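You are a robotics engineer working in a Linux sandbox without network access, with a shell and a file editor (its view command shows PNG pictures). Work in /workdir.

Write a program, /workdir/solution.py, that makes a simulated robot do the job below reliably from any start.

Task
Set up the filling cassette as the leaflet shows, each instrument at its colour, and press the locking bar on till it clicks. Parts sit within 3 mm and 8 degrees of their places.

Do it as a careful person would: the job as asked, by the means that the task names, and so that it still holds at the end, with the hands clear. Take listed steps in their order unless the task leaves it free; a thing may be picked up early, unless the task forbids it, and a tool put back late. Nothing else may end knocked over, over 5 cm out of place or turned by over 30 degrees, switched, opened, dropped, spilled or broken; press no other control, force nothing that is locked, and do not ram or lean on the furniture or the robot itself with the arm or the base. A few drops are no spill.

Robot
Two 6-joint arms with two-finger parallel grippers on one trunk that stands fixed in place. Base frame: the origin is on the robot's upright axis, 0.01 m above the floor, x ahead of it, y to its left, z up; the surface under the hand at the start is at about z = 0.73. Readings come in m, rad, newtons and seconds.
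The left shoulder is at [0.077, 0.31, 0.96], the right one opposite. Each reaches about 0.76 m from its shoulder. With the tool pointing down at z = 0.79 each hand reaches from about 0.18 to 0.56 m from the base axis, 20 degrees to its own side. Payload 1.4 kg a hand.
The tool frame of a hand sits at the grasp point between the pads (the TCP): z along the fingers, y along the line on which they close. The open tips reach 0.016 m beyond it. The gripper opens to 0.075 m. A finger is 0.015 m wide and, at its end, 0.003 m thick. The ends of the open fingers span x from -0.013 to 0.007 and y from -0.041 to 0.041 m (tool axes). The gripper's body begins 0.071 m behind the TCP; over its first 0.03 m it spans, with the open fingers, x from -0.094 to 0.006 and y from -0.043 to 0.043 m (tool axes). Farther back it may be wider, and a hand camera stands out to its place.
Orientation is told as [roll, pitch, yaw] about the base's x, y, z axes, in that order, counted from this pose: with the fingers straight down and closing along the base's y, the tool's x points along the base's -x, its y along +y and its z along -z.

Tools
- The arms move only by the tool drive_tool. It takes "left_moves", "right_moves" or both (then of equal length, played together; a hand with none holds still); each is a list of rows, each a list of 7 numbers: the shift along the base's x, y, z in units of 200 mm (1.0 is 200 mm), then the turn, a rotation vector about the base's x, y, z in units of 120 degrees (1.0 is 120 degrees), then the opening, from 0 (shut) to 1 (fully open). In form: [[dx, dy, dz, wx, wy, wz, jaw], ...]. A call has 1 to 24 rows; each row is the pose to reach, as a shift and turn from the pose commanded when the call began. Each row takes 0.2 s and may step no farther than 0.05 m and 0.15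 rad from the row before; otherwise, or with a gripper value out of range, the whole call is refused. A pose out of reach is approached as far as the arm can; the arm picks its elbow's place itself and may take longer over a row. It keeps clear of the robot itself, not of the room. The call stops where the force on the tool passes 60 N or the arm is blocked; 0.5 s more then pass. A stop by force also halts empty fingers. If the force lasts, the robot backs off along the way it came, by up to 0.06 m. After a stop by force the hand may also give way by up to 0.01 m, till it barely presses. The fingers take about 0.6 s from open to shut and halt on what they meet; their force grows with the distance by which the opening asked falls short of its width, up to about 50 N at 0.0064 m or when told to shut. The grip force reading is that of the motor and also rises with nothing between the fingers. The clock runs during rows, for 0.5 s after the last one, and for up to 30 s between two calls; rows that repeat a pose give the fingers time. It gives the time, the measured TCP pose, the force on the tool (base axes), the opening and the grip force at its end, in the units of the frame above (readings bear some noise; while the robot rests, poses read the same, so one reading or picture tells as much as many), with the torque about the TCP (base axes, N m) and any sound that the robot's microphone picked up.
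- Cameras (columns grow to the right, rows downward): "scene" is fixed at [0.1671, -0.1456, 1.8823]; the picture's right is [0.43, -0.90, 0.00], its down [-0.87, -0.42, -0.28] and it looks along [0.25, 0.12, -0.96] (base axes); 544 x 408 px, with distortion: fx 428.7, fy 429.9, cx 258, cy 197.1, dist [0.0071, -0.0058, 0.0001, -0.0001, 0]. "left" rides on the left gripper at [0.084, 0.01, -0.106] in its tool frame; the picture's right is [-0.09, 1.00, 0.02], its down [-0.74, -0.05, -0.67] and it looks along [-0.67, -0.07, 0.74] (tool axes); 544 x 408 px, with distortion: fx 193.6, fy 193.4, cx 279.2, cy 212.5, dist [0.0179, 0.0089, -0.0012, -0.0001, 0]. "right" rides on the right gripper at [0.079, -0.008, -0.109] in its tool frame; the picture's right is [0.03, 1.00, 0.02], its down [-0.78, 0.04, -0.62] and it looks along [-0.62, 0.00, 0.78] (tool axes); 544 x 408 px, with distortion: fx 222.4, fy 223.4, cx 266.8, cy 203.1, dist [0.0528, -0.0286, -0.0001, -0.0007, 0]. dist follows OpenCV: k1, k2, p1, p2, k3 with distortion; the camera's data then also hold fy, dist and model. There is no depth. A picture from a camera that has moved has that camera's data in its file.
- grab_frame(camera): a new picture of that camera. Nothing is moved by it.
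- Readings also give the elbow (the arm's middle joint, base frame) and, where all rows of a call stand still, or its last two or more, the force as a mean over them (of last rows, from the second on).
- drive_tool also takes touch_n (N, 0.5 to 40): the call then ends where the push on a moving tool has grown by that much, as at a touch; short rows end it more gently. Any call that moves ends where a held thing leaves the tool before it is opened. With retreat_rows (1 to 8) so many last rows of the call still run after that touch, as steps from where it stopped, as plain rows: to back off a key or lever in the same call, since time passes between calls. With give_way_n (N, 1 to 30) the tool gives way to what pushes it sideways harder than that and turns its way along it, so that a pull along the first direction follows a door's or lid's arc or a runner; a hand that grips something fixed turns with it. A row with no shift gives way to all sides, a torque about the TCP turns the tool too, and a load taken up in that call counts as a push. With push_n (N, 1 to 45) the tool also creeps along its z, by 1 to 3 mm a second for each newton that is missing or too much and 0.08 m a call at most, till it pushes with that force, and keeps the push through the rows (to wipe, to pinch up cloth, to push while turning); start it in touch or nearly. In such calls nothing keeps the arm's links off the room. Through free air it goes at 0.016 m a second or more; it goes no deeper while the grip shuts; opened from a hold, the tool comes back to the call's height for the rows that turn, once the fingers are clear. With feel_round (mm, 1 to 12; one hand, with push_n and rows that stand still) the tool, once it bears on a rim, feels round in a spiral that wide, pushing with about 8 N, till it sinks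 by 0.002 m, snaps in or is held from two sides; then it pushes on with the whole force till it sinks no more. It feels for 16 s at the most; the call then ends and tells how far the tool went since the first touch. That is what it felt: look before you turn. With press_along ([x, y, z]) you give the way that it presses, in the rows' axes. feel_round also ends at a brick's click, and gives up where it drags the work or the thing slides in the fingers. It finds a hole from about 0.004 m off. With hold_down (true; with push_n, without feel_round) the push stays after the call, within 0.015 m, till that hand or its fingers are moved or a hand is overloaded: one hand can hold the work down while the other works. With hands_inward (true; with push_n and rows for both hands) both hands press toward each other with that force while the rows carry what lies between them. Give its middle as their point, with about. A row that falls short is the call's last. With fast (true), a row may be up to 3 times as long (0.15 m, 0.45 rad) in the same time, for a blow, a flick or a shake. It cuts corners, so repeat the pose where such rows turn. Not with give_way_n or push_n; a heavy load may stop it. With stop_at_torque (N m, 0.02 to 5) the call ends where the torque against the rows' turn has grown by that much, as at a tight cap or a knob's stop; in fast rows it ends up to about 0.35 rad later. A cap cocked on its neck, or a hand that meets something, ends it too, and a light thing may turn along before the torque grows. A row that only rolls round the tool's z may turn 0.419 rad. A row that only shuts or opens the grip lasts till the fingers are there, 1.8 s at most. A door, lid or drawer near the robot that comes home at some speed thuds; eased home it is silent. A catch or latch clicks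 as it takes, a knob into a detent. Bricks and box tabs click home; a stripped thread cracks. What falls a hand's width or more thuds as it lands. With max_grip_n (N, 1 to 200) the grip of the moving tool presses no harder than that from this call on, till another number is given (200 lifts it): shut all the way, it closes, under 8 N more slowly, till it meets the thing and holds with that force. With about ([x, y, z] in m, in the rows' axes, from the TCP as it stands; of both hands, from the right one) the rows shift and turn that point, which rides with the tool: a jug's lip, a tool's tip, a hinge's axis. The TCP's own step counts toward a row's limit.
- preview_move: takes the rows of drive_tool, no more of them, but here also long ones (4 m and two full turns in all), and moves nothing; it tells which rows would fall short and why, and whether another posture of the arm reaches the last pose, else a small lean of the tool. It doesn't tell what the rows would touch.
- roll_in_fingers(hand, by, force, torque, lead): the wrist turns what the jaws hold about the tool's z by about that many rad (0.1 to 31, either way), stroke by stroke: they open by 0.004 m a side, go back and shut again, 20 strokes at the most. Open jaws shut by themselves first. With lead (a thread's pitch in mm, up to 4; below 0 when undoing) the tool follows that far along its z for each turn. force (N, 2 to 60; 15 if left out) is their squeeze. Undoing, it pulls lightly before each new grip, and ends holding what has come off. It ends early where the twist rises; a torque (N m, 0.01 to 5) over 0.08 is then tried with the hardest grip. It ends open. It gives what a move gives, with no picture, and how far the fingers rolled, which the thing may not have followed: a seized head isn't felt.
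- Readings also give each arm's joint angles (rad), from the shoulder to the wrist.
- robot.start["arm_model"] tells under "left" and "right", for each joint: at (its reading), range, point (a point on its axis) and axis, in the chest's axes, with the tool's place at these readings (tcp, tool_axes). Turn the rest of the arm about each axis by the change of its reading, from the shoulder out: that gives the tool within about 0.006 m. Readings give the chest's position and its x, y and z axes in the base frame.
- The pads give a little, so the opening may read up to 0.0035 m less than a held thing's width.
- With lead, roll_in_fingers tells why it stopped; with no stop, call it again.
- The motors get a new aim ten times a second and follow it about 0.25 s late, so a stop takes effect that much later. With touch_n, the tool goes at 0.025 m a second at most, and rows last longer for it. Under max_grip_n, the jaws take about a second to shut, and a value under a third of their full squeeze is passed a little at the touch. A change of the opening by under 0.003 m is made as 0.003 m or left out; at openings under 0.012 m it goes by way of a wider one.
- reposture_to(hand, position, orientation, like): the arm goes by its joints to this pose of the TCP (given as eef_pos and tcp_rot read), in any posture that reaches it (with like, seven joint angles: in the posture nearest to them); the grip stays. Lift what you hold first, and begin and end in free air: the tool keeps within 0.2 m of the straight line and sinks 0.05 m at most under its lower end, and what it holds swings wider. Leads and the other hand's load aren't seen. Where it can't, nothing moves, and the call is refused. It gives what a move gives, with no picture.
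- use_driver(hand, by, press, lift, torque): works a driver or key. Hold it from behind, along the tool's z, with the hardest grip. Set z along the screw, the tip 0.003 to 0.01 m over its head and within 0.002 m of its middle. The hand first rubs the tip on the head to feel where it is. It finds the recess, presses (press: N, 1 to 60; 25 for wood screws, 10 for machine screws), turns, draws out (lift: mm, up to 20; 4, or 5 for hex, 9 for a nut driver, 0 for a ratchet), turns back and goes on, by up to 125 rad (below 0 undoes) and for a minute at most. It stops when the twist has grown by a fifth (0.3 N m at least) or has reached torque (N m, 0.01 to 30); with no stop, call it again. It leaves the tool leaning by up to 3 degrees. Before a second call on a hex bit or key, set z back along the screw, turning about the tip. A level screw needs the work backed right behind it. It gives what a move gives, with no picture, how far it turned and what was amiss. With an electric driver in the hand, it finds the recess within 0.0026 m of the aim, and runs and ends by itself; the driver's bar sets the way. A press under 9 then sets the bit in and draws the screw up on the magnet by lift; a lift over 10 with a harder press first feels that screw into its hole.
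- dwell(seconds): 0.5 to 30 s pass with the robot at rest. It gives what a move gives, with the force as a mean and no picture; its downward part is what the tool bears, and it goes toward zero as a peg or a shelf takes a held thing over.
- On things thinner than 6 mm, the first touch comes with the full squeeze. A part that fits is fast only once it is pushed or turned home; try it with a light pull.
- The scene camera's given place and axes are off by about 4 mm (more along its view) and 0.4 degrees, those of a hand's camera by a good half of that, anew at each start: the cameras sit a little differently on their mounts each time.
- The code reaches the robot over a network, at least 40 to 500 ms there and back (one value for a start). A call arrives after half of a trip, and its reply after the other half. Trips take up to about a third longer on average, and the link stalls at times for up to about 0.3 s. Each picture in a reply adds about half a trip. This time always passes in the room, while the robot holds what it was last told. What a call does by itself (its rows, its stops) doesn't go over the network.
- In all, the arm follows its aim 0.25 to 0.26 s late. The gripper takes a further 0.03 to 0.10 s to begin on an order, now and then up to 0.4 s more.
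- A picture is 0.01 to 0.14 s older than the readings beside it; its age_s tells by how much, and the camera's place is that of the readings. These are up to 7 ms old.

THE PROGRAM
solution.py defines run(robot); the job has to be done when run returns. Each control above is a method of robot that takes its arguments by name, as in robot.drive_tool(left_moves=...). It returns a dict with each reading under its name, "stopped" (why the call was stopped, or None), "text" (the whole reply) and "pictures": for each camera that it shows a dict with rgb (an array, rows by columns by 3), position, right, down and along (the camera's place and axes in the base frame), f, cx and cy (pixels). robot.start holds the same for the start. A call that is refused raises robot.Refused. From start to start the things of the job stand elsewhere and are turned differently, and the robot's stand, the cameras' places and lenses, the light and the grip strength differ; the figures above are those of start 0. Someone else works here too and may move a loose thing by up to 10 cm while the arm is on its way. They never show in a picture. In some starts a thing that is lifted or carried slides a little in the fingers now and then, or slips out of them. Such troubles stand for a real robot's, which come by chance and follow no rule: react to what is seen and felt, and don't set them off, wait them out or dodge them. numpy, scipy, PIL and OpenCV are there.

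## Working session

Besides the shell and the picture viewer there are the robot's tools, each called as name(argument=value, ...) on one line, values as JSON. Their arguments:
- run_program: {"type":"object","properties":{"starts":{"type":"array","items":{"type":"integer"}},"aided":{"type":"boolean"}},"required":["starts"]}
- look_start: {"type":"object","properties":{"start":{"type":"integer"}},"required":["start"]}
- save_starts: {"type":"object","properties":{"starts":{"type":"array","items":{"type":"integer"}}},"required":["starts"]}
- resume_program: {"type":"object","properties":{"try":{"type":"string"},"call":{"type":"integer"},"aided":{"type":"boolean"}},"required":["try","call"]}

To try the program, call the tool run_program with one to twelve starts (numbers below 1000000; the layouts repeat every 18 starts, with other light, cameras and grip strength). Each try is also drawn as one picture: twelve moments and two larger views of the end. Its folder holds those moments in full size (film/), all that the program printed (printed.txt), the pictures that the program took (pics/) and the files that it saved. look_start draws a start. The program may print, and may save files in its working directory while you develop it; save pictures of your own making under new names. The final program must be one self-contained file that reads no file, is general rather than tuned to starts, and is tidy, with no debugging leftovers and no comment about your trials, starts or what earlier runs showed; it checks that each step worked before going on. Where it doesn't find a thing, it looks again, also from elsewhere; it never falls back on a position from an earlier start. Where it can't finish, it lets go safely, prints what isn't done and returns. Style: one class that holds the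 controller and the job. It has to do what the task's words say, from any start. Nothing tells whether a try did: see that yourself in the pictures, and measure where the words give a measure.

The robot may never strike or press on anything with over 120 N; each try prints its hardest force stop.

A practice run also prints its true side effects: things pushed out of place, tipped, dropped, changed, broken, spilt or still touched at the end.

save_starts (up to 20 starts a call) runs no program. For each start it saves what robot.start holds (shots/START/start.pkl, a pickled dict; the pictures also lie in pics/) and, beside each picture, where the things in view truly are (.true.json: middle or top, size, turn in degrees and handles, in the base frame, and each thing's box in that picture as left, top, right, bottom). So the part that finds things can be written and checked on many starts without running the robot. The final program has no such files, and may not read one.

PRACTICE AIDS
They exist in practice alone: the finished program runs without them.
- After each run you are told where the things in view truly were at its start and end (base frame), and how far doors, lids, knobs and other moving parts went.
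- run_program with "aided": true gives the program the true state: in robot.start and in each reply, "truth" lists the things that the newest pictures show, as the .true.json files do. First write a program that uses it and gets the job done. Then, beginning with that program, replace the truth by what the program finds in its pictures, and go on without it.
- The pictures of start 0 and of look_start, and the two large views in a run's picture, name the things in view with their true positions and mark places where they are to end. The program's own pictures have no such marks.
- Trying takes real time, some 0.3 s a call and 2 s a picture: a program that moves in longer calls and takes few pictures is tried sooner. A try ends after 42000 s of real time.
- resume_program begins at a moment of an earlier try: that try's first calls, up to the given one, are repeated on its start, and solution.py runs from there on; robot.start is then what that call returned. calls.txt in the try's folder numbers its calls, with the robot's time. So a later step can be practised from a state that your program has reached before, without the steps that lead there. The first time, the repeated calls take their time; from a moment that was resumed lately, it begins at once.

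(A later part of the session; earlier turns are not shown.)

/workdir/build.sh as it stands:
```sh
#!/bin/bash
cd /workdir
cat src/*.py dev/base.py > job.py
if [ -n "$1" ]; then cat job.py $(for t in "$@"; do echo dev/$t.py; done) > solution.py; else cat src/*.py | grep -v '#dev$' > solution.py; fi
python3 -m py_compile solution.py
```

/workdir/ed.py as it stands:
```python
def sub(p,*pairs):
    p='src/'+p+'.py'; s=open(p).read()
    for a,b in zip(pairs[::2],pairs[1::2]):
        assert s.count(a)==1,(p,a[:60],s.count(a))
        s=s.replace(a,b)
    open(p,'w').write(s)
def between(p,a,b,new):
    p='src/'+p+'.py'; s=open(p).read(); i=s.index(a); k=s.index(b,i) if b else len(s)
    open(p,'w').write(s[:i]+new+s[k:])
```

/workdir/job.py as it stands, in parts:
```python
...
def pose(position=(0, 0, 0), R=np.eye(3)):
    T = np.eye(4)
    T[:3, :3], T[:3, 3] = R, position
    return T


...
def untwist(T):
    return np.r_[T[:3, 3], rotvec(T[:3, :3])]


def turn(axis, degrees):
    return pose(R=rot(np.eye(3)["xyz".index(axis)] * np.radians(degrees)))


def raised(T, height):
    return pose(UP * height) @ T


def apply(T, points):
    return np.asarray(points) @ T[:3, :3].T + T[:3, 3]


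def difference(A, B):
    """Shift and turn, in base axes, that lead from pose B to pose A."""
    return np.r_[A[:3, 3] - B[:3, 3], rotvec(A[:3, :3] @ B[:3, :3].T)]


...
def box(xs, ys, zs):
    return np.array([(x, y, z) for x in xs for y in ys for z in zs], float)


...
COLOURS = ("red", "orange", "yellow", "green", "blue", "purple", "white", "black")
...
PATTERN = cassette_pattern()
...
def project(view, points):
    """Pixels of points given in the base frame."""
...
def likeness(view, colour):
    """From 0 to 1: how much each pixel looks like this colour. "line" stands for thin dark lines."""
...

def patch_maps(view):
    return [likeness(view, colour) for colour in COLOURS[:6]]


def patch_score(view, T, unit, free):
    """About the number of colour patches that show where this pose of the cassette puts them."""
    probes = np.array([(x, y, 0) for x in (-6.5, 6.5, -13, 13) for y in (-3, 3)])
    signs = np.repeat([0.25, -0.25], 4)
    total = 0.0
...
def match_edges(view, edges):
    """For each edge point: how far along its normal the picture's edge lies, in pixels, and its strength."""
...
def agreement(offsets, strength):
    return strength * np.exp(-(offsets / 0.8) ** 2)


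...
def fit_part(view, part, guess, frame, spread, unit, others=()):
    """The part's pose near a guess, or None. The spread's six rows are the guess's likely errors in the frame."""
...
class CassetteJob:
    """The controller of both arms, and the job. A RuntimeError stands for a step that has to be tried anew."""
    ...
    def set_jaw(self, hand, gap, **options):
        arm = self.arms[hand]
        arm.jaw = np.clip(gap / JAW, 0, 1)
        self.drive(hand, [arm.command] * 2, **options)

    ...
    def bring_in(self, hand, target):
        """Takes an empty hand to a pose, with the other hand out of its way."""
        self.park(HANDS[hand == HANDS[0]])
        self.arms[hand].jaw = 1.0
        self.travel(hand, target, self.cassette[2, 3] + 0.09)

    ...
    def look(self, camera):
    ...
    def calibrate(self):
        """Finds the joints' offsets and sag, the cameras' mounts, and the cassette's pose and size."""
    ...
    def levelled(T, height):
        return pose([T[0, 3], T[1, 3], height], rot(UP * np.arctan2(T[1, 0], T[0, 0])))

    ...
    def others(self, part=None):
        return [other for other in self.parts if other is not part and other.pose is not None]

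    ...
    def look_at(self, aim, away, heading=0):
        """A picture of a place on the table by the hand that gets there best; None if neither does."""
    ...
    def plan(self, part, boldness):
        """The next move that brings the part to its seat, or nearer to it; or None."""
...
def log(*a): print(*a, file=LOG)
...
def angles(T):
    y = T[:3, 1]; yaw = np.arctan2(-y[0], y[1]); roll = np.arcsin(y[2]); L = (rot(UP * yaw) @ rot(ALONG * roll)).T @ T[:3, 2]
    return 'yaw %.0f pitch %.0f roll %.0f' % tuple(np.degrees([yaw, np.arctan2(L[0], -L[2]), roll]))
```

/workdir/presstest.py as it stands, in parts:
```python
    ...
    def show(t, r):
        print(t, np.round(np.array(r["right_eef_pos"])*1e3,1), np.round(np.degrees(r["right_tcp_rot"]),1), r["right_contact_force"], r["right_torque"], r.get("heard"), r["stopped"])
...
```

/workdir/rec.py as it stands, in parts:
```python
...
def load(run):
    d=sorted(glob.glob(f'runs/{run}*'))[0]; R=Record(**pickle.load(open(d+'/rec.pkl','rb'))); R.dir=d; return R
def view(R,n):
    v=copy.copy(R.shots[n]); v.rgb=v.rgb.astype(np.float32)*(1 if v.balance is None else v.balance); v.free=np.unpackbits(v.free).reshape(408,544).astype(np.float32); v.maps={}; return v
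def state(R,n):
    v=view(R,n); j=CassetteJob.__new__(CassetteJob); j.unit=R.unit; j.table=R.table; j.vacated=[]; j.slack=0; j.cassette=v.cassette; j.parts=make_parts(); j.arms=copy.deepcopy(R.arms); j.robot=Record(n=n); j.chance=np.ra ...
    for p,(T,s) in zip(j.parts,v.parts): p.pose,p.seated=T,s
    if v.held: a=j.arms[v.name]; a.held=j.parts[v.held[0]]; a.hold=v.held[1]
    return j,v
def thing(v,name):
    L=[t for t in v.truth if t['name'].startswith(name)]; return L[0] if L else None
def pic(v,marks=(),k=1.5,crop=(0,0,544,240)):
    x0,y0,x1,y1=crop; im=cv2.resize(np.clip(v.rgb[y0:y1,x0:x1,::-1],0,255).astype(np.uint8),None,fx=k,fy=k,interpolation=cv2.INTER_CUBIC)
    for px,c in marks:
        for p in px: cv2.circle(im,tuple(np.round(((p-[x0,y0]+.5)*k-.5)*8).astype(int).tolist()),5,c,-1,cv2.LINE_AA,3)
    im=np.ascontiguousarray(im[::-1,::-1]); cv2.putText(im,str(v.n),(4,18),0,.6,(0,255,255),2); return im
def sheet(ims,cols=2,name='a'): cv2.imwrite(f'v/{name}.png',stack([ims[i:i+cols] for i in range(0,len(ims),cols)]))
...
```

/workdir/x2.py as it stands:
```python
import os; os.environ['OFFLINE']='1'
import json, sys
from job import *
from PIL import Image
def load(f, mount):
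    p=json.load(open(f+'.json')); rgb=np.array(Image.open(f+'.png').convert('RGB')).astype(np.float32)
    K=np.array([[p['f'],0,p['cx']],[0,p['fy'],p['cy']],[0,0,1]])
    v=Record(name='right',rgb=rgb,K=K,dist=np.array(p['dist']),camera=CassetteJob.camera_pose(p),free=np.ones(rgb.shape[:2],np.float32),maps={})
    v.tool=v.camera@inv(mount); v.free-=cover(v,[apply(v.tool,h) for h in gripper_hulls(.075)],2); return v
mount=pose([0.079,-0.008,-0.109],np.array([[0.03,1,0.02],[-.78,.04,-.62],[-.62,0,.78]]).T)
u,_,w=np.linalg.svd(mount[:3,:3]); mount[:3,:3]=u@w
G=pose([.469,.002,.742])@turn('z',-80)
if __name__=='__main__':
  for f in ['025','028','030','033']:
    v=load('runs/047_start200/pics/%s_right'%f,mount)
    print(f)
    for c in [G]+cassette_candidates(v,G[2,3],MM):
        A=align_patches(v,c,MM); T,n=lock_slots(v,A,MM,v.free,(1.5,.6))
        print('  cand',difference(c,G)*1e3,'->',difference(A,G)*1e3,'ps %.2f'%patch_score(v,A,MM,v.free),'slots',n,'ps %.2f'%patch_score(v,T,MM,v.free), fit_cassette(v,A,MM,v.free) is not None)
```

View /workdir/v/a.png

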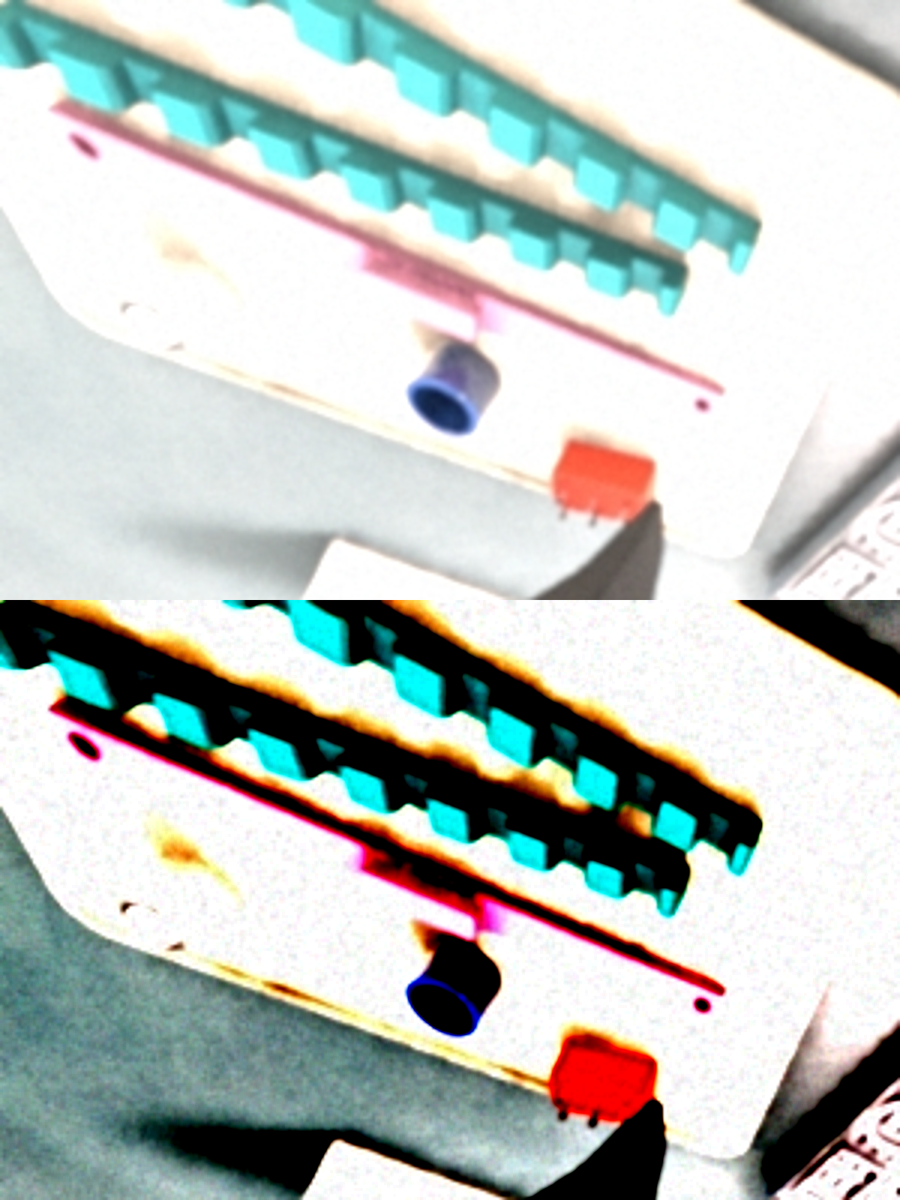

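```bash
cd /workdir && cat > x4.py <<'E'
from ed import *
sub('2a_vis','''def patch_maps(view):
    return [likeness(view, colour) for colour in COLOURS[:6]]
''','''def patch_maps(view):
    """Where the patches' colours show. In an overexposed picture, a clipped channel counts as brighter than it reads."""
    if "patches" not in view.maps:
        clipped = np.clip((view.rgb / view.rgb.max((0, 1)) - 0.94) / 0.05, 0, 1)
        mended = Record(rgb=view.rgb + clipped * min(300 * clipped.mean(), 60), maps={})
        view.maps["patches"] = [likeness(mended, colour) for colour in COLOURS[:6]]
    return view.maps["patches"]
''')
E
python3 x4.py && ./build.sh full && python3 x2.py
```

```text
025
  cand [0. 0. 0. 0. 0. 0.] -> [ 18.3  17.    0.9  47.4  -8.5 -43.5] ps 4.39 slots 107 ps 5.19 True
  cand [ 21.   22.    0.    0.    0.  -87.3] -> [ 19.1  19.9  -0.9  26.5 -27.8 -64.7] ps 4.09 slots 107 ps 5.19 True
  cand [ 165.    26.     0.     0.     0.  -261.8] -> [ 157.9   19.4   18.   -44.6  -34.2 -195.5] ps 2.26 slots 0 ps 2.26 False
  cand [  -7.    10.     0.     0.     0.  -261.8] -> [  18.8   25.4   -5.2   -7.3  -86.7 -116.8] ps 3.56 slots 107 ps 5.19 True
028
  cand [0. 0. 0. 0. 0. 0.] -> [  5.5  15.1  -6.4  59.3   3.4 -49.5] ps 1.32 slots 41 ps 0.14 True
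  cand [  1.   18.    0.    0.    0.  -87.3] -> [  3.8  15.2  -2.   11.2  -2.2 -60. ] ps 1.27 slots 38 ps 0.13 True
  cand [  -51.    390.      0.     -0.     -0.  -2268.9] -> [  -56.8   371.3    10.1    47.8    12.7 -2276.3] ps 0.30 slots 0 ps 0.30 False
  cand [  -27.    354.      0.     -0.     -0.  -1919.9] -> [  -30.4   347.3     7.8     5.2    46.3 -1948.4] ps 0.24 slots 0 ps 0.24 False
030
  cand [0. 0. 0. 0. 0. 0.] -> [ 21.6  11.9  10.6  29.  -17.9 -43.2] ps 2.49 slots 0 ps 2.49 False
  cand [-143.     2.     0.     0.     0.   -87.3] -> [-135.9   -5.     5.9   14.8  -27.1  -63.7] ps 2.49 slots 0 ps 2.49 False
  cand [29. 30.  0.  0.  0. -0.] -> [ 25.3  24.1   0.3  23.8  17.  -29.2] ps 2.49 slots 0 ps 2.49 False
  cand [-111.    -6.     0.     0.     0.   174.5] -> [-122.2    6.6   -1.4   54.4  115.1   60.5] ps 2.14 slots 0 ps 2.14 False
033
  cand [0. 0. 0. 0. 0. 0.] -> [ 35.1  16.5   8.6  24.5 -29.9 -33.2] ps 2.82 slots 35 ps 3.07 True
  cand [ 41.   34.    0.    0.    0.  -87.3] -> [ 39.1  24.8   2.8   7.8 -47.8 -52.5] ps 2.82 slots 35 ps 3.08 True
  cand [ 193.    26.     0.     0.     0.  -261.8] -> [ 182.7   26.9   19.4  -27.5  -61.4 -176.3] ps 2.29 slots 0 ps 2.29 False
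  cand [197.   74.    0.    0.    0.   87.3] -> [208.   63.3 -10.7  46.5  52.7   8.8] ps 2.39 slots 0 ps 2.39 False
```

run_program(starts=[200], aided=true)

```text
start 200: the program ran to its end; ended at 781 s after 291 calls; force stops 0; side effects: none; picture: runs/048_start200/film.png
truly, at the start (base frame, m): filling cassette middle [0.469, 0.002, 0.753], turned -80.0 degrees; silicone rail middle [0.466, -0.325, 0.752], turned 108.0 degrees; silicone rail middle [0.507, -0.329, 0.752], turned 116.0 degrees; red mirror middle [0.457, 0.268, 0.756], turned -103.0 degrees; orange explorer middle [0.475, 0.347, 0.756], turned -103.0 degrees; yellow pocket probe middle [0.446, 0.216, 0.756], turned -103.0 degrees; green excavator middle [0.487, 0.399, 0.756], turned -103.0 degrees; blue plugger middle [0.469, 0.321, 0.756], turned -103.0 degrees; purple burnisher middle [0.451, 0.242, 0.756], turned -103.0 degrees; white liner applicator middle [0.481, 0.372, 0.756], turned -103.0 degrees; black composite paddle middle [0.463, 0.294, 0.756], turned -103.0 degrees; red bur stand middle [0.563, -0.217, 0.761], turned -148.0 degrees; liner cup middle [0.566, -0.283, 0.756], turned 128.0 degrees; pellet holder middle [0.605, -0.368, 0.759], turned -99.0 degrees; locking bar middle [0.535, -0.305, 0.752], turned 111.0 degrees; grey drying tray middle [0.466, 0.307, 0.749], turned -103.0 degrees
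truly, at the end (base frame, m): filling cassette middle [0.469, 0.002, 0.753], turned -80.0 degrees; silicone rail middle [0.471, -0.333, 0.752], turned 105.0 degrees; silicone rail middle [0.507, -0.329, 0.752], turned 116.0 degrees; red mirror middle [0.457, 0.268, 0.756], turned -103.0 degrees; orange explorer middle [0.475, 0.347, 0.756], turned -103.0 degrees; yellow pocket probe middle [0.446, 0.216, 0.756], turned -103.0 degrees; green excavator middle [0.487, 0.399, 0.756], turned -103.0 degrees; blue plugger middle [0.469, 0.321, 0.756], turned -103.0 degrees; purple burnisher middle [0.451, 0.242, 0.756], turned -103.0 degrees; white liner applicator middle [0.481, 0.372, 0.756], turned -103.0 degrees; black composite paddle middle [0.463, 0.294, 0.756], turned -103.0 degrees; red bur stand middle [0.564, -0.217, 0.761], turned -148.0 degrees; liner cup middle [0.566, -0.283, 0.756], turned 128.0 degrees; pellet holder middle [0.606, -0.368, 0.759], turned -99.0 degrees; locking bar middle [0.535, -0.305, 0.752], turned 111.0 degrees; cream fittings tray middle [0.52, -0.311, 0.742], turned -69.0 degrees
Stopped: the cassette is not where it was. Not done: rail, rail, red instrument, orange instrument, yellow instrument, green instrument, blue instrument, purple instrument, white instrument, black instrument, pellet holder, liner cup, bur stand, locking bar.
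real 889 s, 291 calls, 94 pictures, not seated: ['rail', 'rail', 'red instrument', 'orange instrument', 'yellow instrument', 'green instrument', 'blue instrument', 'purple instrument', 'white instrument', 'black instrument', 'pellet holder', 'liner cup', 'bur stand', 'locking bar']
```

```bash
cd /workdir && grep -vE "^    fit" runs/048_start200/log.txt | head -120; python3 - <<'E'
from rec import *
R=load('048_start200'); print([(n,v.name[0]) for n,v in R.shots.items()])
print(R.unit,R.table)
E
```

```text
 search rail [ 493.6 -337.6]
  found 36 rail [ 455.2 -345.2  741.5] [-0. -0.  1.]
  found 36 rail [ 495.7 -351.2  741.5] [-0. -0.  1.]
 search red instrument [473.6 282.4]
    mirror -0.11661577
  found 39 red instrument [478.  252.8 755.3] [0. 0. 1.]
  found 39 orange instrument [500.4 331.3 754.1] [0. 0. 1.]
  found 39 yellow instrument [467.2 198.1 747.2] [0. 0. 1.]
  found 39 green instrument [523.2 388.4 743.1] [0. 0. 1.]
  found 39 blue instrument [493.1 304.6 754.9] [0. 0. 1.]
  found 39 purple instrument [474.5 225.  747.9] [0. 0. 1.]
  found 39 white instrument [507.6 356.8 754.2] [0. 0. 1.]
  found 39 black instrument [489.3 277.6 746.6] [0. 0. 1.]
 search pellet holder [ 475.5 -348.2]
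 search pellet holder [ 420. -370.]
 search pellet holder [ 540. -370.]
  found 46 bur stand [ 559.9 -240.7  740.8] [-0.  0.  1.]
 search pellet holder [ 540. -200.]
  found 48 pellet holder [ 550.9 -307.3  774.2] [ 0.1  0.1 -1. ]
  confirm 50 [0.09, 0.16, 0.1, 0.15]
  found 50 pellet holder [ 549.4 -303.8  780.1] [ 0.1  0.1 -1. ]
 search liner cup [ 515.  -310.2]
 search liner cup [ 585.  -310.2]
 search liner cup [ 440.  -310.2]
 search liner cup [ 540. -200.]
 search liner cup [ 420. -200.]
 search liner cup [ 300. -370.]
 search liner cup [ 540. -540.]
 search liner cup [ 300. -200.]
 search liner cup [ 420. -540.]
 search liner cup [540. -30.]
 search liner cup [420. -30.]
 search liner cup [ 300. -540.]
 search liner cup [300. -30.]
 search liner cup [540. 140.]
  found 79 liner cup [488.1 311.  761.1] [0.  1.  0.1]
  confirm 81 [-0.19, -0.2]
  found 79 liner cup [487.6 309.4 762.1] [0.  1.  0.1]
 search locking bar [ 509.5 -186.3]
  found 84 locking bar [ 525.5 -330.2  738.5] [0. 0. 1.]
PLAN 84 rail right yaw 15 pitch 20 roll -0 > yaw 7 pitch 20 roll -0 cost 0.6 [ 0.  -0.  17.8] 
  found 86 locking bar [ 513.4 -332.4  740.1] [0.  0.3 0.9]
   at grasp [-0.1 -0.2  0.4 -3.7  4.6  0.8]
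   gap -1.3 21.6
    cassette None
    cassette [ 0.3 -1.1 -0.2  1.1  1.3 -2. ]
   error 96 [ 1.2  0.9 24.9 -7.2  2.8  9.5]
    cassette None
    cassette None
    cassette None
SETBACK 98 the cassette is not where it was
   clear [ 0.9  0.3 -1.1  0.1  0.9 -0. ]
 search rail [ 454.8 -346.1]
  found 108 rail [ 455.2 -346.2  741.6] [ 0. -0.  1.]
PLAN 108 rail right yaw 15 pitch 20 roll 0 > yaw 6 pitch 20 roll 0 cost 0.6 [-0.  -0.  17.8] 
   at grasp [ 0.3 -0.7  0.6  0.6  0.6  0.6]
   gap -1.3 22.8
    cassette None
    cassette None
    cassette None
SETBACK 120 the cassette is not where it was
   clear [-0.6  0.  -0.5  0.1  0.9 -0. ]
 search rail [ 454.4 -347.5]
  found 130 rail [ 456.1 -347.9  741.4] [ 0. -0.  1.]
PLAN 130 rail right yaw 15 pitch 20 roll 0 > yaw 6 pitch 20 roll 0 cost 0.8 [-0.  -0.  17.8] 
   at grasp [ 0.4 -0.2  0.5  1.5  2.5  2.2]
   gap -1.3 21.1
    cassette None
    cassette None
    cassette None
SETBACK 142 the cassette is not where it was
   clear [ 1.1 -1.  -0.8 -1.2 -1.5 -0.8]
 search rail [ 455. -350.]
  found 152 rail [ 455.8 -349.9  741.9] [ 0. -0.  1.]
PLAN 152 rail right yaw 14 pitch 30 roll 0 > yaw 7 pitch 30 roll 0 cost 1.3 [ 0.  -0.  18.4] 
   at grasp [ 0.8 -0.   0.7 -0.1 -3.1 -1.6]
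   gap -1.3 23.6
    cassette None
    cassette None
    cassette None
SETBACK 164 the cassette is not where it was
   clear [ 0.6 -0.1 -2.2 -0.4  3.1 -0. ]
 search rail [ 455.4 -351. ]
  found 176 rail [ 458.8 -350.6  741.1] [ 0. -0.  1.]
PLAN 176 rail right yaw 14 pitch 25 roll 0 > yaw 7 pitch 25 roll 0 cost 1.3 [-0.  -0.  18.2] 
  found 178 locking bar [ 514.6 -334.2  739. ] [0.  0.3 1. ]
   at grasp [ 0.   0.8  0.8  1.3 -0.9 -0.3]
   gap -1.3 23.8
    cassette [-2.1 -2.5  0.1  0.6  1.  -2.9]
   error 188 [ 2.7 -2.  23.  -4.9 -0.5  9.4]
    cassette None
    cassette None
    cassette None
SETBACK 190 the cassette is not where it was
   clear [ 1.2  0.2 -3.  -0.4  3.   2. ]
 search rail [ 458.5 -351.2]
  found 202 rail [ 460.  -351.1  741.8] [ 0. -0.  1.]
PLAN 202 rail right yaw 13 pitch 25 roll 0 > yaw 7 pitch 25 roll -0 cost 1.3 [ 0.  -0.  18.2] 
   at grasp [0.7 0.1 0.7 0.5 0.3 1.2]
   gap -1.3 21.8
    cassette None
    cassette None
    cassette None
SETBACK 215 the cassette is not where it was
   clear [ 0.6  0.6 -2.4  0.1  1.   2. ]
 search rail [ 459.4 -351.4]
  found 225 rail [ 460.2 -350.7  741.5] [ 0. -0.  1.]
PLAN 225 rail right yaw 13 pitch 20 roll 0 > yaw 6 pitch 20 roll -0 cost 1.6 [ 0.  -0.  17.8] 
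   at grasp [ 0.1 -0.   1.1 -3.2  2.3 -0.4]
   gap -1.3 23.8
    cassette None
    cassette None
    cassette None
SETBACK 237 the cassette is not where it was
   clear [-0.6 -0.1 -1.6  0.1  0.9  2. ]
 search rail [ 460.5 -352.1]
  found 247 rail [ 461.5 -352.4  741.7] [ 0. -0.  1.]
PLAN 247 rail right yaw 13 pitch 25 roll 0 > yaw 6 pitch 25 roll 0 cost 1.3 [ 0.  -0.  18.2] 
   at grasp [ 0.3 -0.   1.  -2.1  2.6  1.6]
   gap -1.3 25.3
[(3, 'l'), (5, 'l'), (7, 'l'), (9, 'l'), (11, 'l'), (13, 'l'), (15, 'l'), (17, 'l'), (20, 'r'), (22, 'r'), (24, 'r'), (26, 'r'), (28, 'r'), (30, 'r'), (32, 'r'), (34, 'r'), (36, 'r'), (39, 'l'), (42, 'r'), (44, 'r'), (46, 'r'), (48, 'r'), (50, 'r'), (52, 'r'), (54, 'r'), (56, 'r'), (58, 'r'), (60, 'r'), (62, 'r'), (64, 'r'), (66, 'r'), (68, 'r'), (70, 'r'), (72, 'r'), (74, 'r'), (76, 'r'), (79, 'l'), (81, 'l'), (84, 'r'), (86, 'r'), (89, 'r'), (93, 'r'), (96, 'r'), (98, 'r'), (106, 'r'), (108, 'r'), (110, 'r'), (113, 'r'), (117, 'r'), (120, 'r'), (128, 'r'), (130, 'r'), (132, 'r'), (135, 'r'), (139, 'r'), (142, 'r'), (150, 'r'), (152, 'r'), (154, 'r'), (157, 'r'), (161, 'r'), (164, 'r'), (173, 'l'), (176, 'r'), (178, 'r'), (181, 'r'), (185, 'r'), (188, 'r'), (190, 'r'), (199, 'l'), (202, 'r'), (204, 'r'), (207, 'r'), (212, 'r'), (215, 'r'), (223, 'r'), (225, 'r'), (227, 'r'), (230, 'r'), (234, 'r'), (237, 'r'), (245, 'r'), (247, 'r'), (249, 'r'), (252, 'r'), (256, 'r'), (259, 'r'), (268, 'l'), (271, 'r'), (273, 'r'), (276, 'r'), (280, 'r'), (283, 'r'), (291, 's')]
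0.0009325470123324391 0.735224303943568
```

```bash
cd /workdir && python3 rec.py 048_start200 22 24 26 28 30 32 34 36 46 50 86 89 96 98 120
```

```text
(no output)
```

View /workdir/v/a.png

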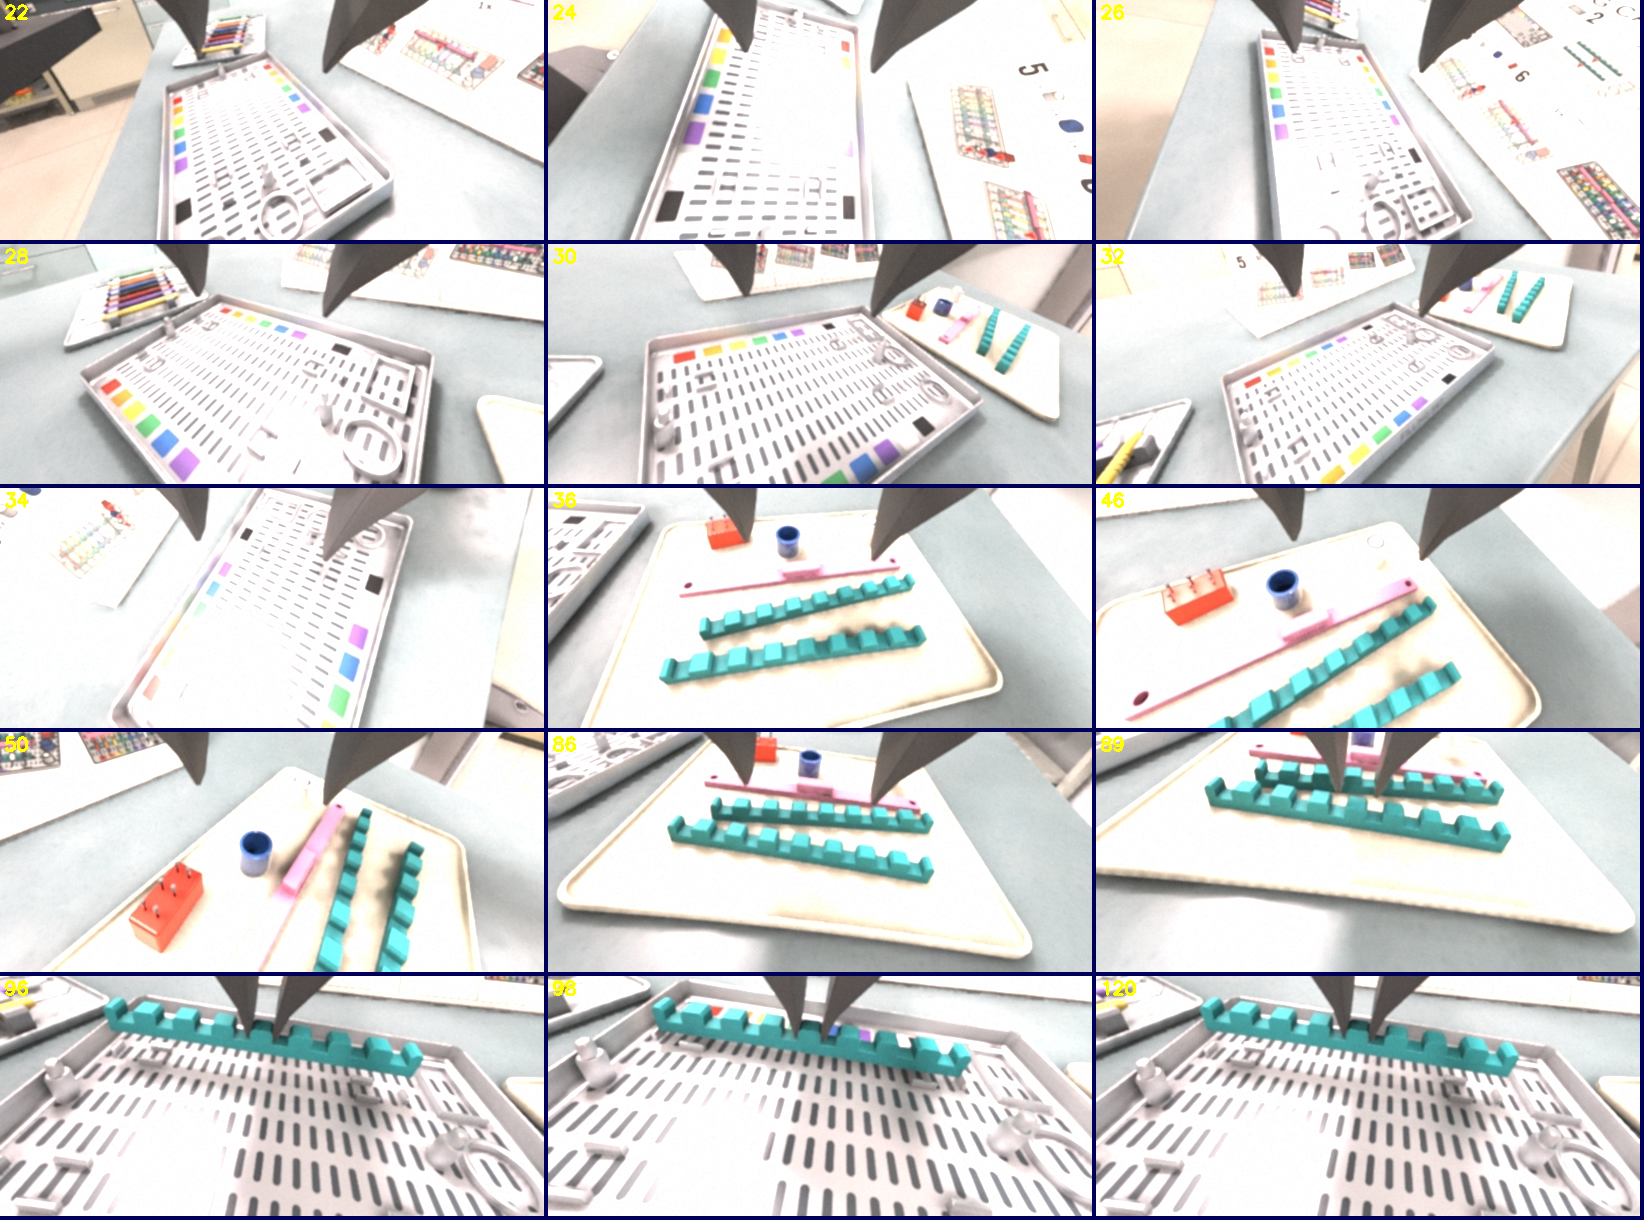

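```bash
cd /workdir && cat > x5.py <<'E'
from rec import *
R=load('048_start200'); ims=[]
for h,a in R.arms.items(): print(h,a.offsets*1e3,a.sag*1e3,untwist(inv(a.told_mount)@a.mount)*1e3)
for n in (96,98,120,142,164,188):
    j,v=state(R,n)
    fit=fit_part(v,PATTERN,j.cassette,v.tool,np.diag([.0025]*3+[.006]*3),j.unit,j.others())
    points = apply(inv(fit.pose), fit.edges.points) / j.unit
    unique = (points[:, 2] > 1) | (abs(points[:, 1]) > 70)
    points, normals, weights = points[unique], fit.edges.normals[unique], fit.edges.weights[unique]
    scores = []
    for step in box((0, -10, 10, -20, 20, -30, 30), (0, -20, 20), (0,)):
        edges = Record(pixels=project(v, apply(fit.pose, (points + step) * j.unit)), normals=normals)
        scores.append(weights @ agreement(*match_edges(v, edges)) / (weights.sum() + 5))
    o,s=match_edges(v,fit.edges)
    print(n,difference(fit.pose,j.cassette)*1e3,'edge %.2f'%fit.edge,'lm %.2f vs %.2f'%(scores[0],max(scores[1:])),'w %.0f'%weights.sum(),'med off %.2f'%np.median(o[s>.5]),'strength %.2f'%s.mean())
    ims.append(pic(v,[(fit.edges.pixels,(0,0,255))],k=3))
print(j.cassette[:3,3]*1e3, np.degrees(np.arctan2(j.cassette[1,0],j.cassette[0,0])), thing(v,'filling'))
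sheet(ims[1:3],1)
E
python3 x5.py; grep -E "fit (36|42|44|46|48|50) " runs/048_start200/log.txt | grep -v holder| head -70
```

```text
right [-34.8  12.3 -21.2  51.1  28.2 -32.7] [ 0.  -0.1  2.2  4.5 12.7 -0. ] [ 1.6  1.8  1.2  0.6  1.  -3.3]
left [-59.    5.6 -28.5 -69.1 -27.1  65. ] [-0.   0.2  1.7  6.9  5.8 -0. ] [-1.6  2.8 -3.4 -2.8  1.1  4.4]
96 [ 0.3 -1.1 -0.2  1.2  1.2 -2. ] edge 0.55 lm 0.26 vs 0.18 w 428 med off -0.29 strength 0.76
98 [ 0.3 -0.4  0.  -0.3  1.3 -0.2] edge 0.47 lm 0.21 vs 0.17 w 500 med off -0.35 strength 0.72
120 [-1.2  0.4 -0.2  0.4  1.2  1.1] edge 0.53 lm 0.22 vs 0.18 w 421 med off -0.31 strength 0.75
142 [-1.   1.1 -0.   0.6  0.7  2.1] edge 0.51 lm 0.21 vs 0.18 w 414 med off -0.32 strength 0.75
164 [-1.  -0.2 -0.   0.7  0.5 -0.2] edge 0.47 lm 0.17 vs 0.14 w 352 med off -0.50 strength 0.77
188 [-2.1 -2.5  0.1  0.7  0.8 -2.9] edge 0.60 lm 0.29 vs 0.22 w 391 med off -0.28 strength 0.80
[475.4 -15.9 740.8] -83.31556123016834 {'name': 'filling cassette', 'centre': [0.469, 0.002, 0.753], 'size': [0.269, 0.176, 0.033], 'yaw': -80.0, 'tilt': 0, 'foot_top_z': [0.737, 0.77]}
    fit 36 rail [ 0.3 -1.3  1.6  0.9 -3.8  8. ] sh 1.00 e 0.52 t 0.12 f 0.74 
    fit 36 rail [ -1.    3.5   1.6   1.3  -4.7 -21. ] sh 1.00 e 0.52 t 0.09 f 0.68 
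    fit 36 rail [ 2.6  2.  -0.1 -3.3  0.2 35.4] sh 1.00 e 0.18 t 0.13 f 0.53 NO
    fit 36 rail [ 14.  -63.1   1.6   1.4  -6.2 112.9] sh 1.00 e 0.52 t 0.13 f 0.74 
    fit 36 rail [ 3.1 -2.   4.  -0.2  5.6  8.5] sh 1.00 e 0.18 t 0.26 f 0.65 NO
    fit 36 rail [  0.8   1.9   4.   -0.1   0.1 -19.7] sh 1.00 e 0.34 t 0.16 f 0.63 
    fit 36 rail [ 1.6  9.6 -3.7  2.6  0.8 57.4] sh 1.00 e 0.14 t 0.10 f 0.49 NO
    fit 36 rail [ 17.6 -69.5   4.   -1.7   7.5 112.4] sh 1.00 e 0.18 t 0.26 f 0.65 NO
    fit 36 rail [ 2.1 -1.8  5.1 -2.5 -2.4  7.4] sh 1.00 e 0.27 t 0.05 f 0.56 NO
    fit 36 rail [  2.6   2.8   5.2   0.2  -2.7 -21.4] sh 1.00 e 0.22 t 0.10 f 0.47 NO
    fit 36 rail [-10.8  50.    4.7  -0.1  -0.7  54.6] sh 1.00 e 0.12 t 0.05 f 0.53 NO
    fit 36 rail [-11.1  44.4   0.5   0.9   0.8  35.1] sh 0.67 e 0.11 t 0.04 f 0.29 NO
    fit 36 rail [ 1.2 -1.2 -1.8  0.3 -2.1  8.7] sh 1.00 e 0.40 t 0.15 f 0.78 
    fit 36 rail [  0.3   4.   -2.2  -0.7  -1.3 -21.3] sh 1.00 e 0.39 t 0.11 f 0.69 
    fit 36 rail [-8.7 44.6 -4.8  0.8 -3.3 60.9] sh 1.00 e 0.33 t 0.16 f 0.76 
    fit 36 rail [ 10.1 -46.5  -0.9   0.8  -3.1 113.3] sh 1.00 e 0.32 t 0.12 f 0.69 
    fit 36 rail [ 0.5 -1.3  1.2 -0.5 -5.4  7.9] sh 0.60 e 0.52 t 0.12 f 0.75 
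    fit 36 rail [ -1.    3.5   1.6   1.3  -4.7 -21. ] sh 1.00 e 0.52 t 0.09 f 0.68 
    fit 36 rail [-14.8  59.8   1.6   1.6  -4.9  60.6] sh 1.00 e 0.52 t 0.12 f 0.73 
    fit 36 rail [ 14.  -63.1   1.5   0.5  -5.9 112.6] sh 0.96 e 0.51 t 0.13 f 0.74 
    fit 36 rail [ 3.9 -1.9  4.   0.8  0.3  7.9] sh 0.54 e 0.16 t 0.08 f 0.67 NO
    fit 36 rail [  0.8   1.9   4.   -0.1   0.1 -19.7] sh 1.00 e 0.34 t 0.16 f 0.63 
    fit 36 rail [ 4.3 -1.7  1.1 -1.4 -0.9 35.6] sh 0.72 e 0.09 t 0.00 f 0.41 NO
    fit 36 rail [-21.1  69.9   4.7  -1.   -0.6 104.8] sh 0.44 e 0.11 t 0.04 f 0.25 NO
    fit 36 rail [ 4.1 -1.2 -1.5  0.3  0.1  7. ] sh 0.34 e 0.20 t 0.01 f 0.58 NO
    fit 36 rail [  2.6   2.8   5.2   0.2  -2.7 -21.4] sh 1.00 e 0.22 t 0.10 f 0.47 NO
    fit 36 rail [-8.6 45.9 -0.6 -0.4 -0.6 75.2] sh 0.60 e 0.13 t 0.02 f 0.57 NO
    fit 36 rail [ 0.2 -1.  -1.8 -0.1 -0.5  9.2] sh 0.75 e 0.06 t 0.01 f 0.35 NO
    fit 36 rail [ 1.5  0.1 -3.1  0.2 -0.8  8.7] sh 0.35 e 0.30 t 0.01 f 0.80 
    fit 36 rail [  0.3   4.   -2.2  -0.7  -1.3 -21.3] sh 1.00 e 0.39 t 0.11 f 0.69 
    fit 36 rail [ 4.1 -3.  -3.4 -0.7 -1.1 61.2] sh 0.58 e 0.17 t 0.01 f 0.57 NO
    fit 36 rail [ 10.9 -44.5  -5.    0.5  -1.8 115.3] sh 0.45 e 0.17 t 0.06 f 0.69 NO
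    fit 36 liner cup [   10.5     3.     26.  -3141.6     0.      0.2] sh 1.00 e 0.21 t 0.25 f 0.47 NO
    fit 36 bur stand [  8.9  -1.9   0.4  -0.7   0.7 481.2] sh 0.58 e 0.73 t 0.48 f 0.74 
    fit 36 bur stand [  8.8  -1.7   0.6  -0.3   1.1 -13.7] sh 0.60 e 0.74 t 0.47 f 0.74 
    fit 36 bur stand [   8.9   -1.4    0.7    0.1    1.2 -508.7] sh 0.60 e 0.74 t 0.45 f 0.74 
    fit 36 bur stand [   17.3    -2.9    11.9 -1555.3  -262.    262.2] sh 0.69 e 0.34 t 0.36 f 0.61 
    fit 36 bur stand [   17.7     0.5    12.8 -1362.6  -781.     -3.7] sh 0.80 e 0.51 t 0.31 f 0.54 
    fit 36 bur stand [    1.3    -9.1    13.1 -1039.6 -1187.9  -308.1] sh 0.96 e 0.23 t 0.17 f 0.49 NO
    fit 36 locking bar [ 6.6  2.6 -1.   0.4 -2.7  4.1] sh 0.98 e 0.38 t 0.01 f 0.18 NO
    fit 36 locking bar [  9.   -3.5  -1.9   0.2  -0.  -16. ] sh 0.92 e 0.12 t 0.07 f 0.15 NO
    fit 36 locking bar [ 4.  -1.8 -3.1 -0.4 -0.1 -9.5] sh 1.00 e 0.10 t 0.06 f 0.10 NO
    fit 36 locking bar [ 9.8 -1.9 -3.5 -0.1  0.2  4.5] sh 0.96 e 0.28 t 0.12 f 0.20 NO
    fit 36 locking bar [  2.7  -0.8  -0.2   0.1   0.1 -16.8] sh 0.90 e 0.12 t 0.06 f 0.15 NO
    fit 36 locking bar [ 13.5 -11.4  -3.6   0.8   1.  -34.2] sh 1.00 e 0.10 t 0.06 f 0.10 NO
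    fit 36 locking bar [ 2.  -3.4 -5.7 -1.1  2.1  5.4] sh 0.96 e 0.22 t 0.14 f 0.20 NO
    fit 36 locking bar [ -3.5  -1.5  -2.6   0.1  -0.7 -10.7] sh 0.85 e 0.09 t 0.07 f 0.15 NO
    fit 36 locking bar [ -4.   -0.   -2.2   1.   -0.1 -62. ] sh 0.88 e 0.09 t 0.08 f 0.09 NO
    fit 42 liner cup [  11.7    1.7   25.3 3141.6   -0.    -0. ] sh 1.00 e 0.22 t 0.26 f 0.44 NO
    fit 42 bur stand [  9.7  -9.2  -0.1  -0.3   0.2 259.6] sh 0.37 e 0.41 t 0.41 f 0.81 
    fit 42 bur stand [11.6 -5.3  0.4 -0.1  0.4  4.1] sh 0.46 e 0.78 t 0.61 f 0.81 
    fit 42 bur stand [  11.8   -4.9    0.3    0.3    0.4 -489.5] sh 0.48 e 0.62 t 0.45 f 0.79 
    fit 42 bur stand [ 16.2   5.2   0.1  -0.4  -0.1 342.8] sh 0.53 e 0.45 t 0.55 f 0.78 
    fit 42 bur stand [14.8  7.1  0.5 -0.1  0.3  4.2] sh 0.59 e 0.66 t 0.51 f 0.69 
    fit 42 bur stand [    3.3   -14.4    11.8 -1019.7 -1203.2  -282.3] sh 0.68 e 0.31 t 0.20 f 0.51 NO
    fit 42 locking bar [ 9.3  1.7 -3.3  0.6 -2.8  2.8] sh 0.88 e 0.38 t 0.05 f 0.22 NO
    fit 42 locking bar [ 3.4  1.2 -1.8  0.1  1.1  1.7] sh 1.00 e 0.11 t 0.04 f 0.12 NO
    fit 42 locking bar [ -1.8  14.9  -3.    0.1  -0.4 -30. ] sh 0.86 e 0.17 t 0.08 f 0.18 NO
    fit 42 locking bar [-3.1 -2.5 -2.  -0.9  0.5 24.5] sh 0.83 e 0.22 t 0.27 f 0.19 NO
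    fit 42 locking bar [ 1.3 12.2 -1.8  0.3 -0.3  2.2] sh 1.00 e 0.12 t 0.04 f 0.12 NO
    fit 42 locking bar [  5.2  -6.   -2.1  -0.1  -0.2 -17.5] sh 0.80 e 0.11 t 0.06 f 0.17 NO
    fit 42 locking bar [ 3.3 -3.6 -6.1  0.   0.6  1.7] sh 0.87 e 0.24 t 0.11 f 0.23 NO
    fit 42 locking bar [ -1.8   2.9   3.    0.5   0.4 -33.1] sh 1.00 e 0.11 t 0.10 f 0.12 NO
    fit 42 locking bar [ 1.5 -0.5 -0.6 -0.1  0.1 13.7] sh 0.81 e 0.12 t 0.06 f 0.17 NO
    fit 44 liner cup [-10.5  -3.8  -1.5  -0.    0.1  -0. ] sh 1.00 e 0.36 t -0.14 f 0.40 NO
    fit 44 locking bar [ 7.9 -0.2 -1.8  0.2 -1.9  1.6] sh 0.82 e 0.39 t 0.03 f 0.25 NO
    fit 44 locking bar [-18.   42.9   0.7   2.   -1.  -87.5] sh 0.56 e 0.25 t 0.14 f 0.24 NO
    fit 44 locking bar [ 31.1 -62.9  -1.9   0.8  -2.2 -50.3] sh 0.82 e 0.39 t 0.03 f 0.25 NO
    fit 44 locking bar [-5.4 26.5 -0.2 -0.2 -0.3  3.1] sh 0.44 e 0.18 t 0.14 f 0.21 NO
    fit 44 locking bar [-2.5 -4.6 -2.7 -0.3  0.7 -4.5] sh 0.69 e 0.33 t 0.26 f 0.22 NO
```

View /workdir/v/a.png

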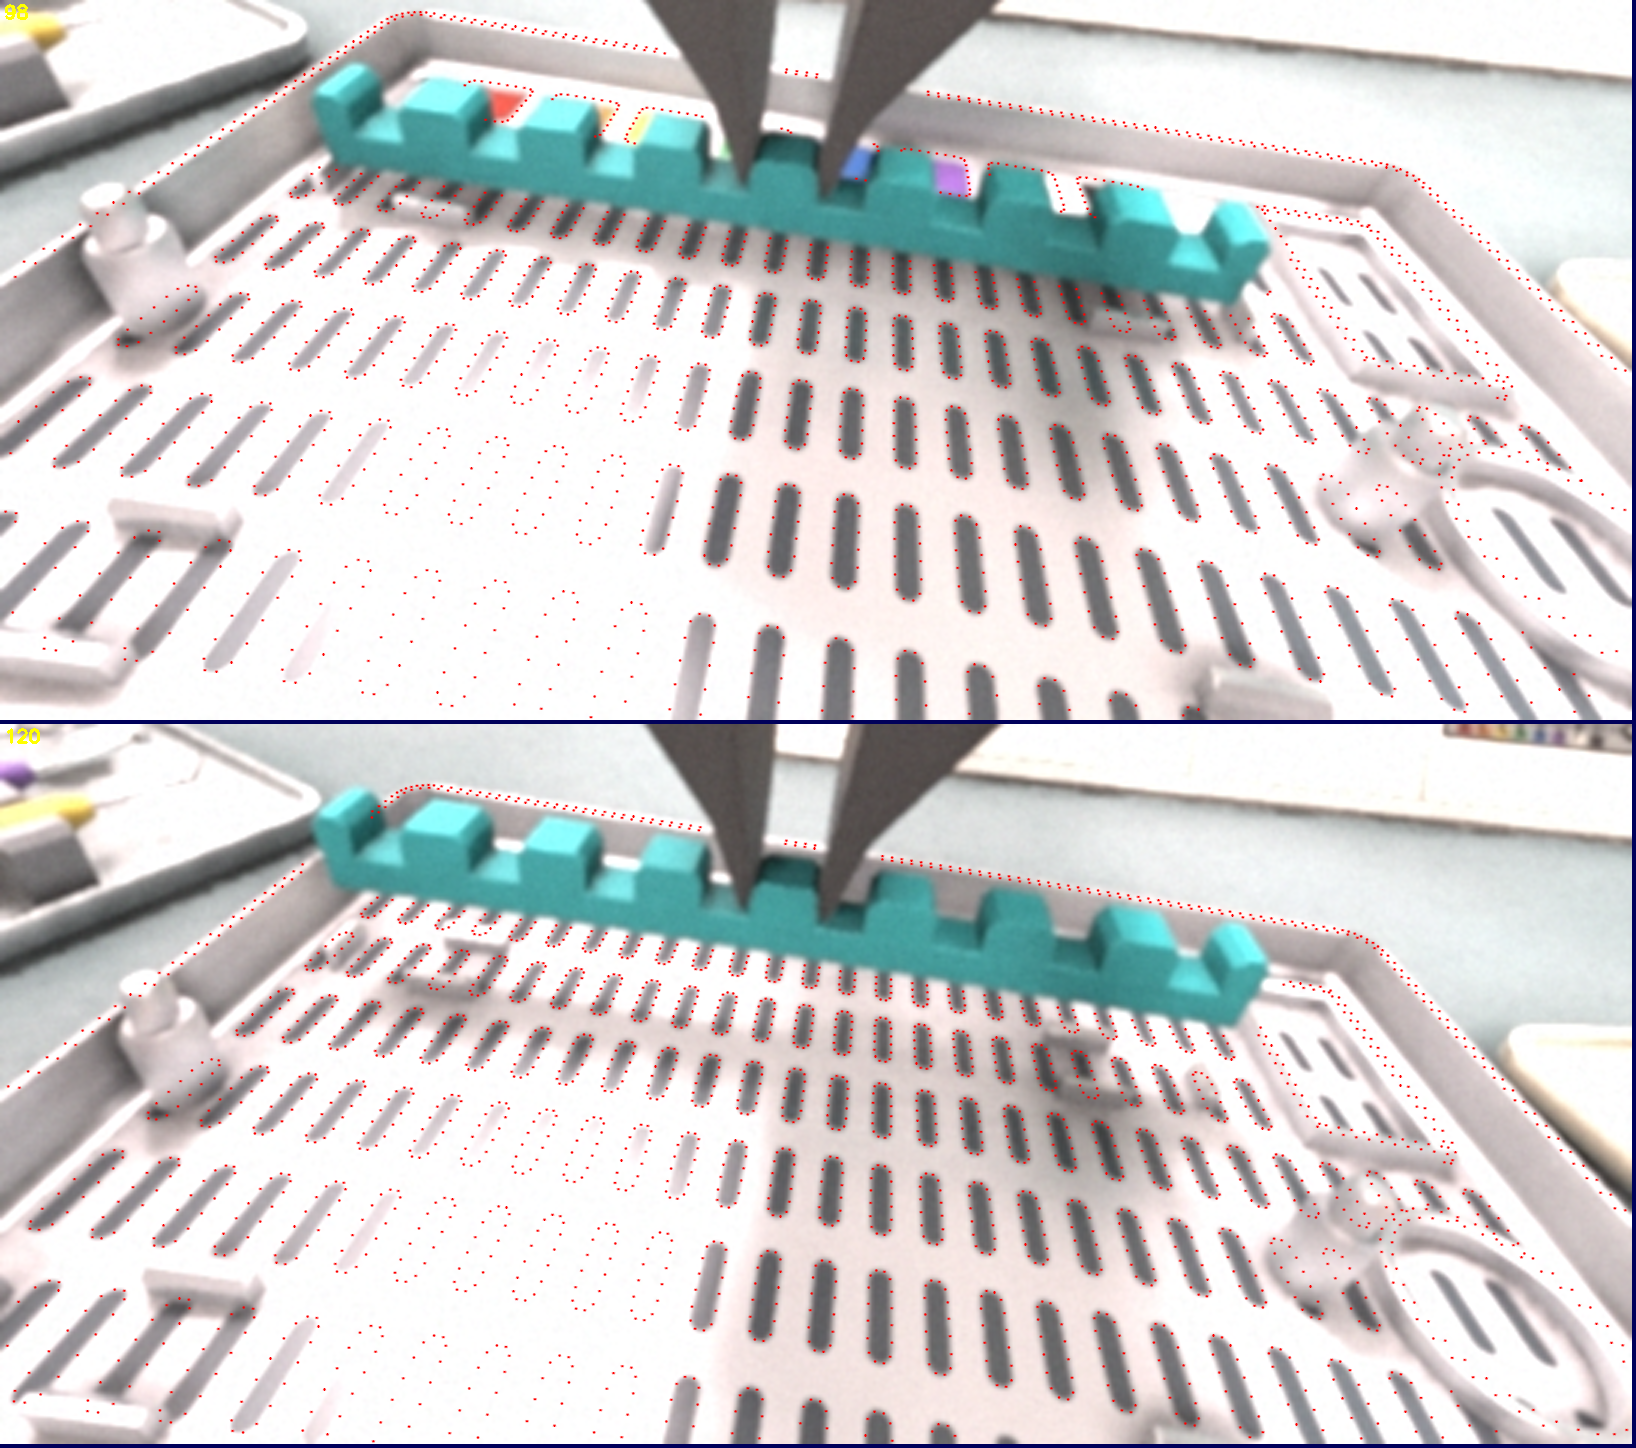

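```bash
cd /workdir && cat > dev/peek.py <<'E'
def assemble(self):
    self.calibrate()
    c = self.cassette; G = pose([.469, .002, 0]) @ turn('z', -80)
    p = apply(self.levelled(c, 0) @ inv(G), [.605, -.368, self.table + .005])
    part = self.parts[10]; part.pose = pose(p)
    for away in (0.22, 0.17):
        for heading in (-60, -20, 20, 60):
            self.look_at(p + [0, 0, .015], away, heading)
    move = self.plan(part, 0); planned = part.pose @ move.grip; log(angles(planned))
    self.bring_in(move.hand, raised(planned, 0.055)); self.look(move.hand)
    self.set_jaw(move.hand, move.opening); self.move(move.hand, raised(planned, 0.03)); self.look(move.hand)
    self.set_jaw(move.hand, 0); self.look(move.hand); self.set_jaw(move.hand, .075)
    raise RuntimeError('peeked')
CassetteJob.assemble = assemble
E
./build.sh full peek
```

```text
(no output)
```

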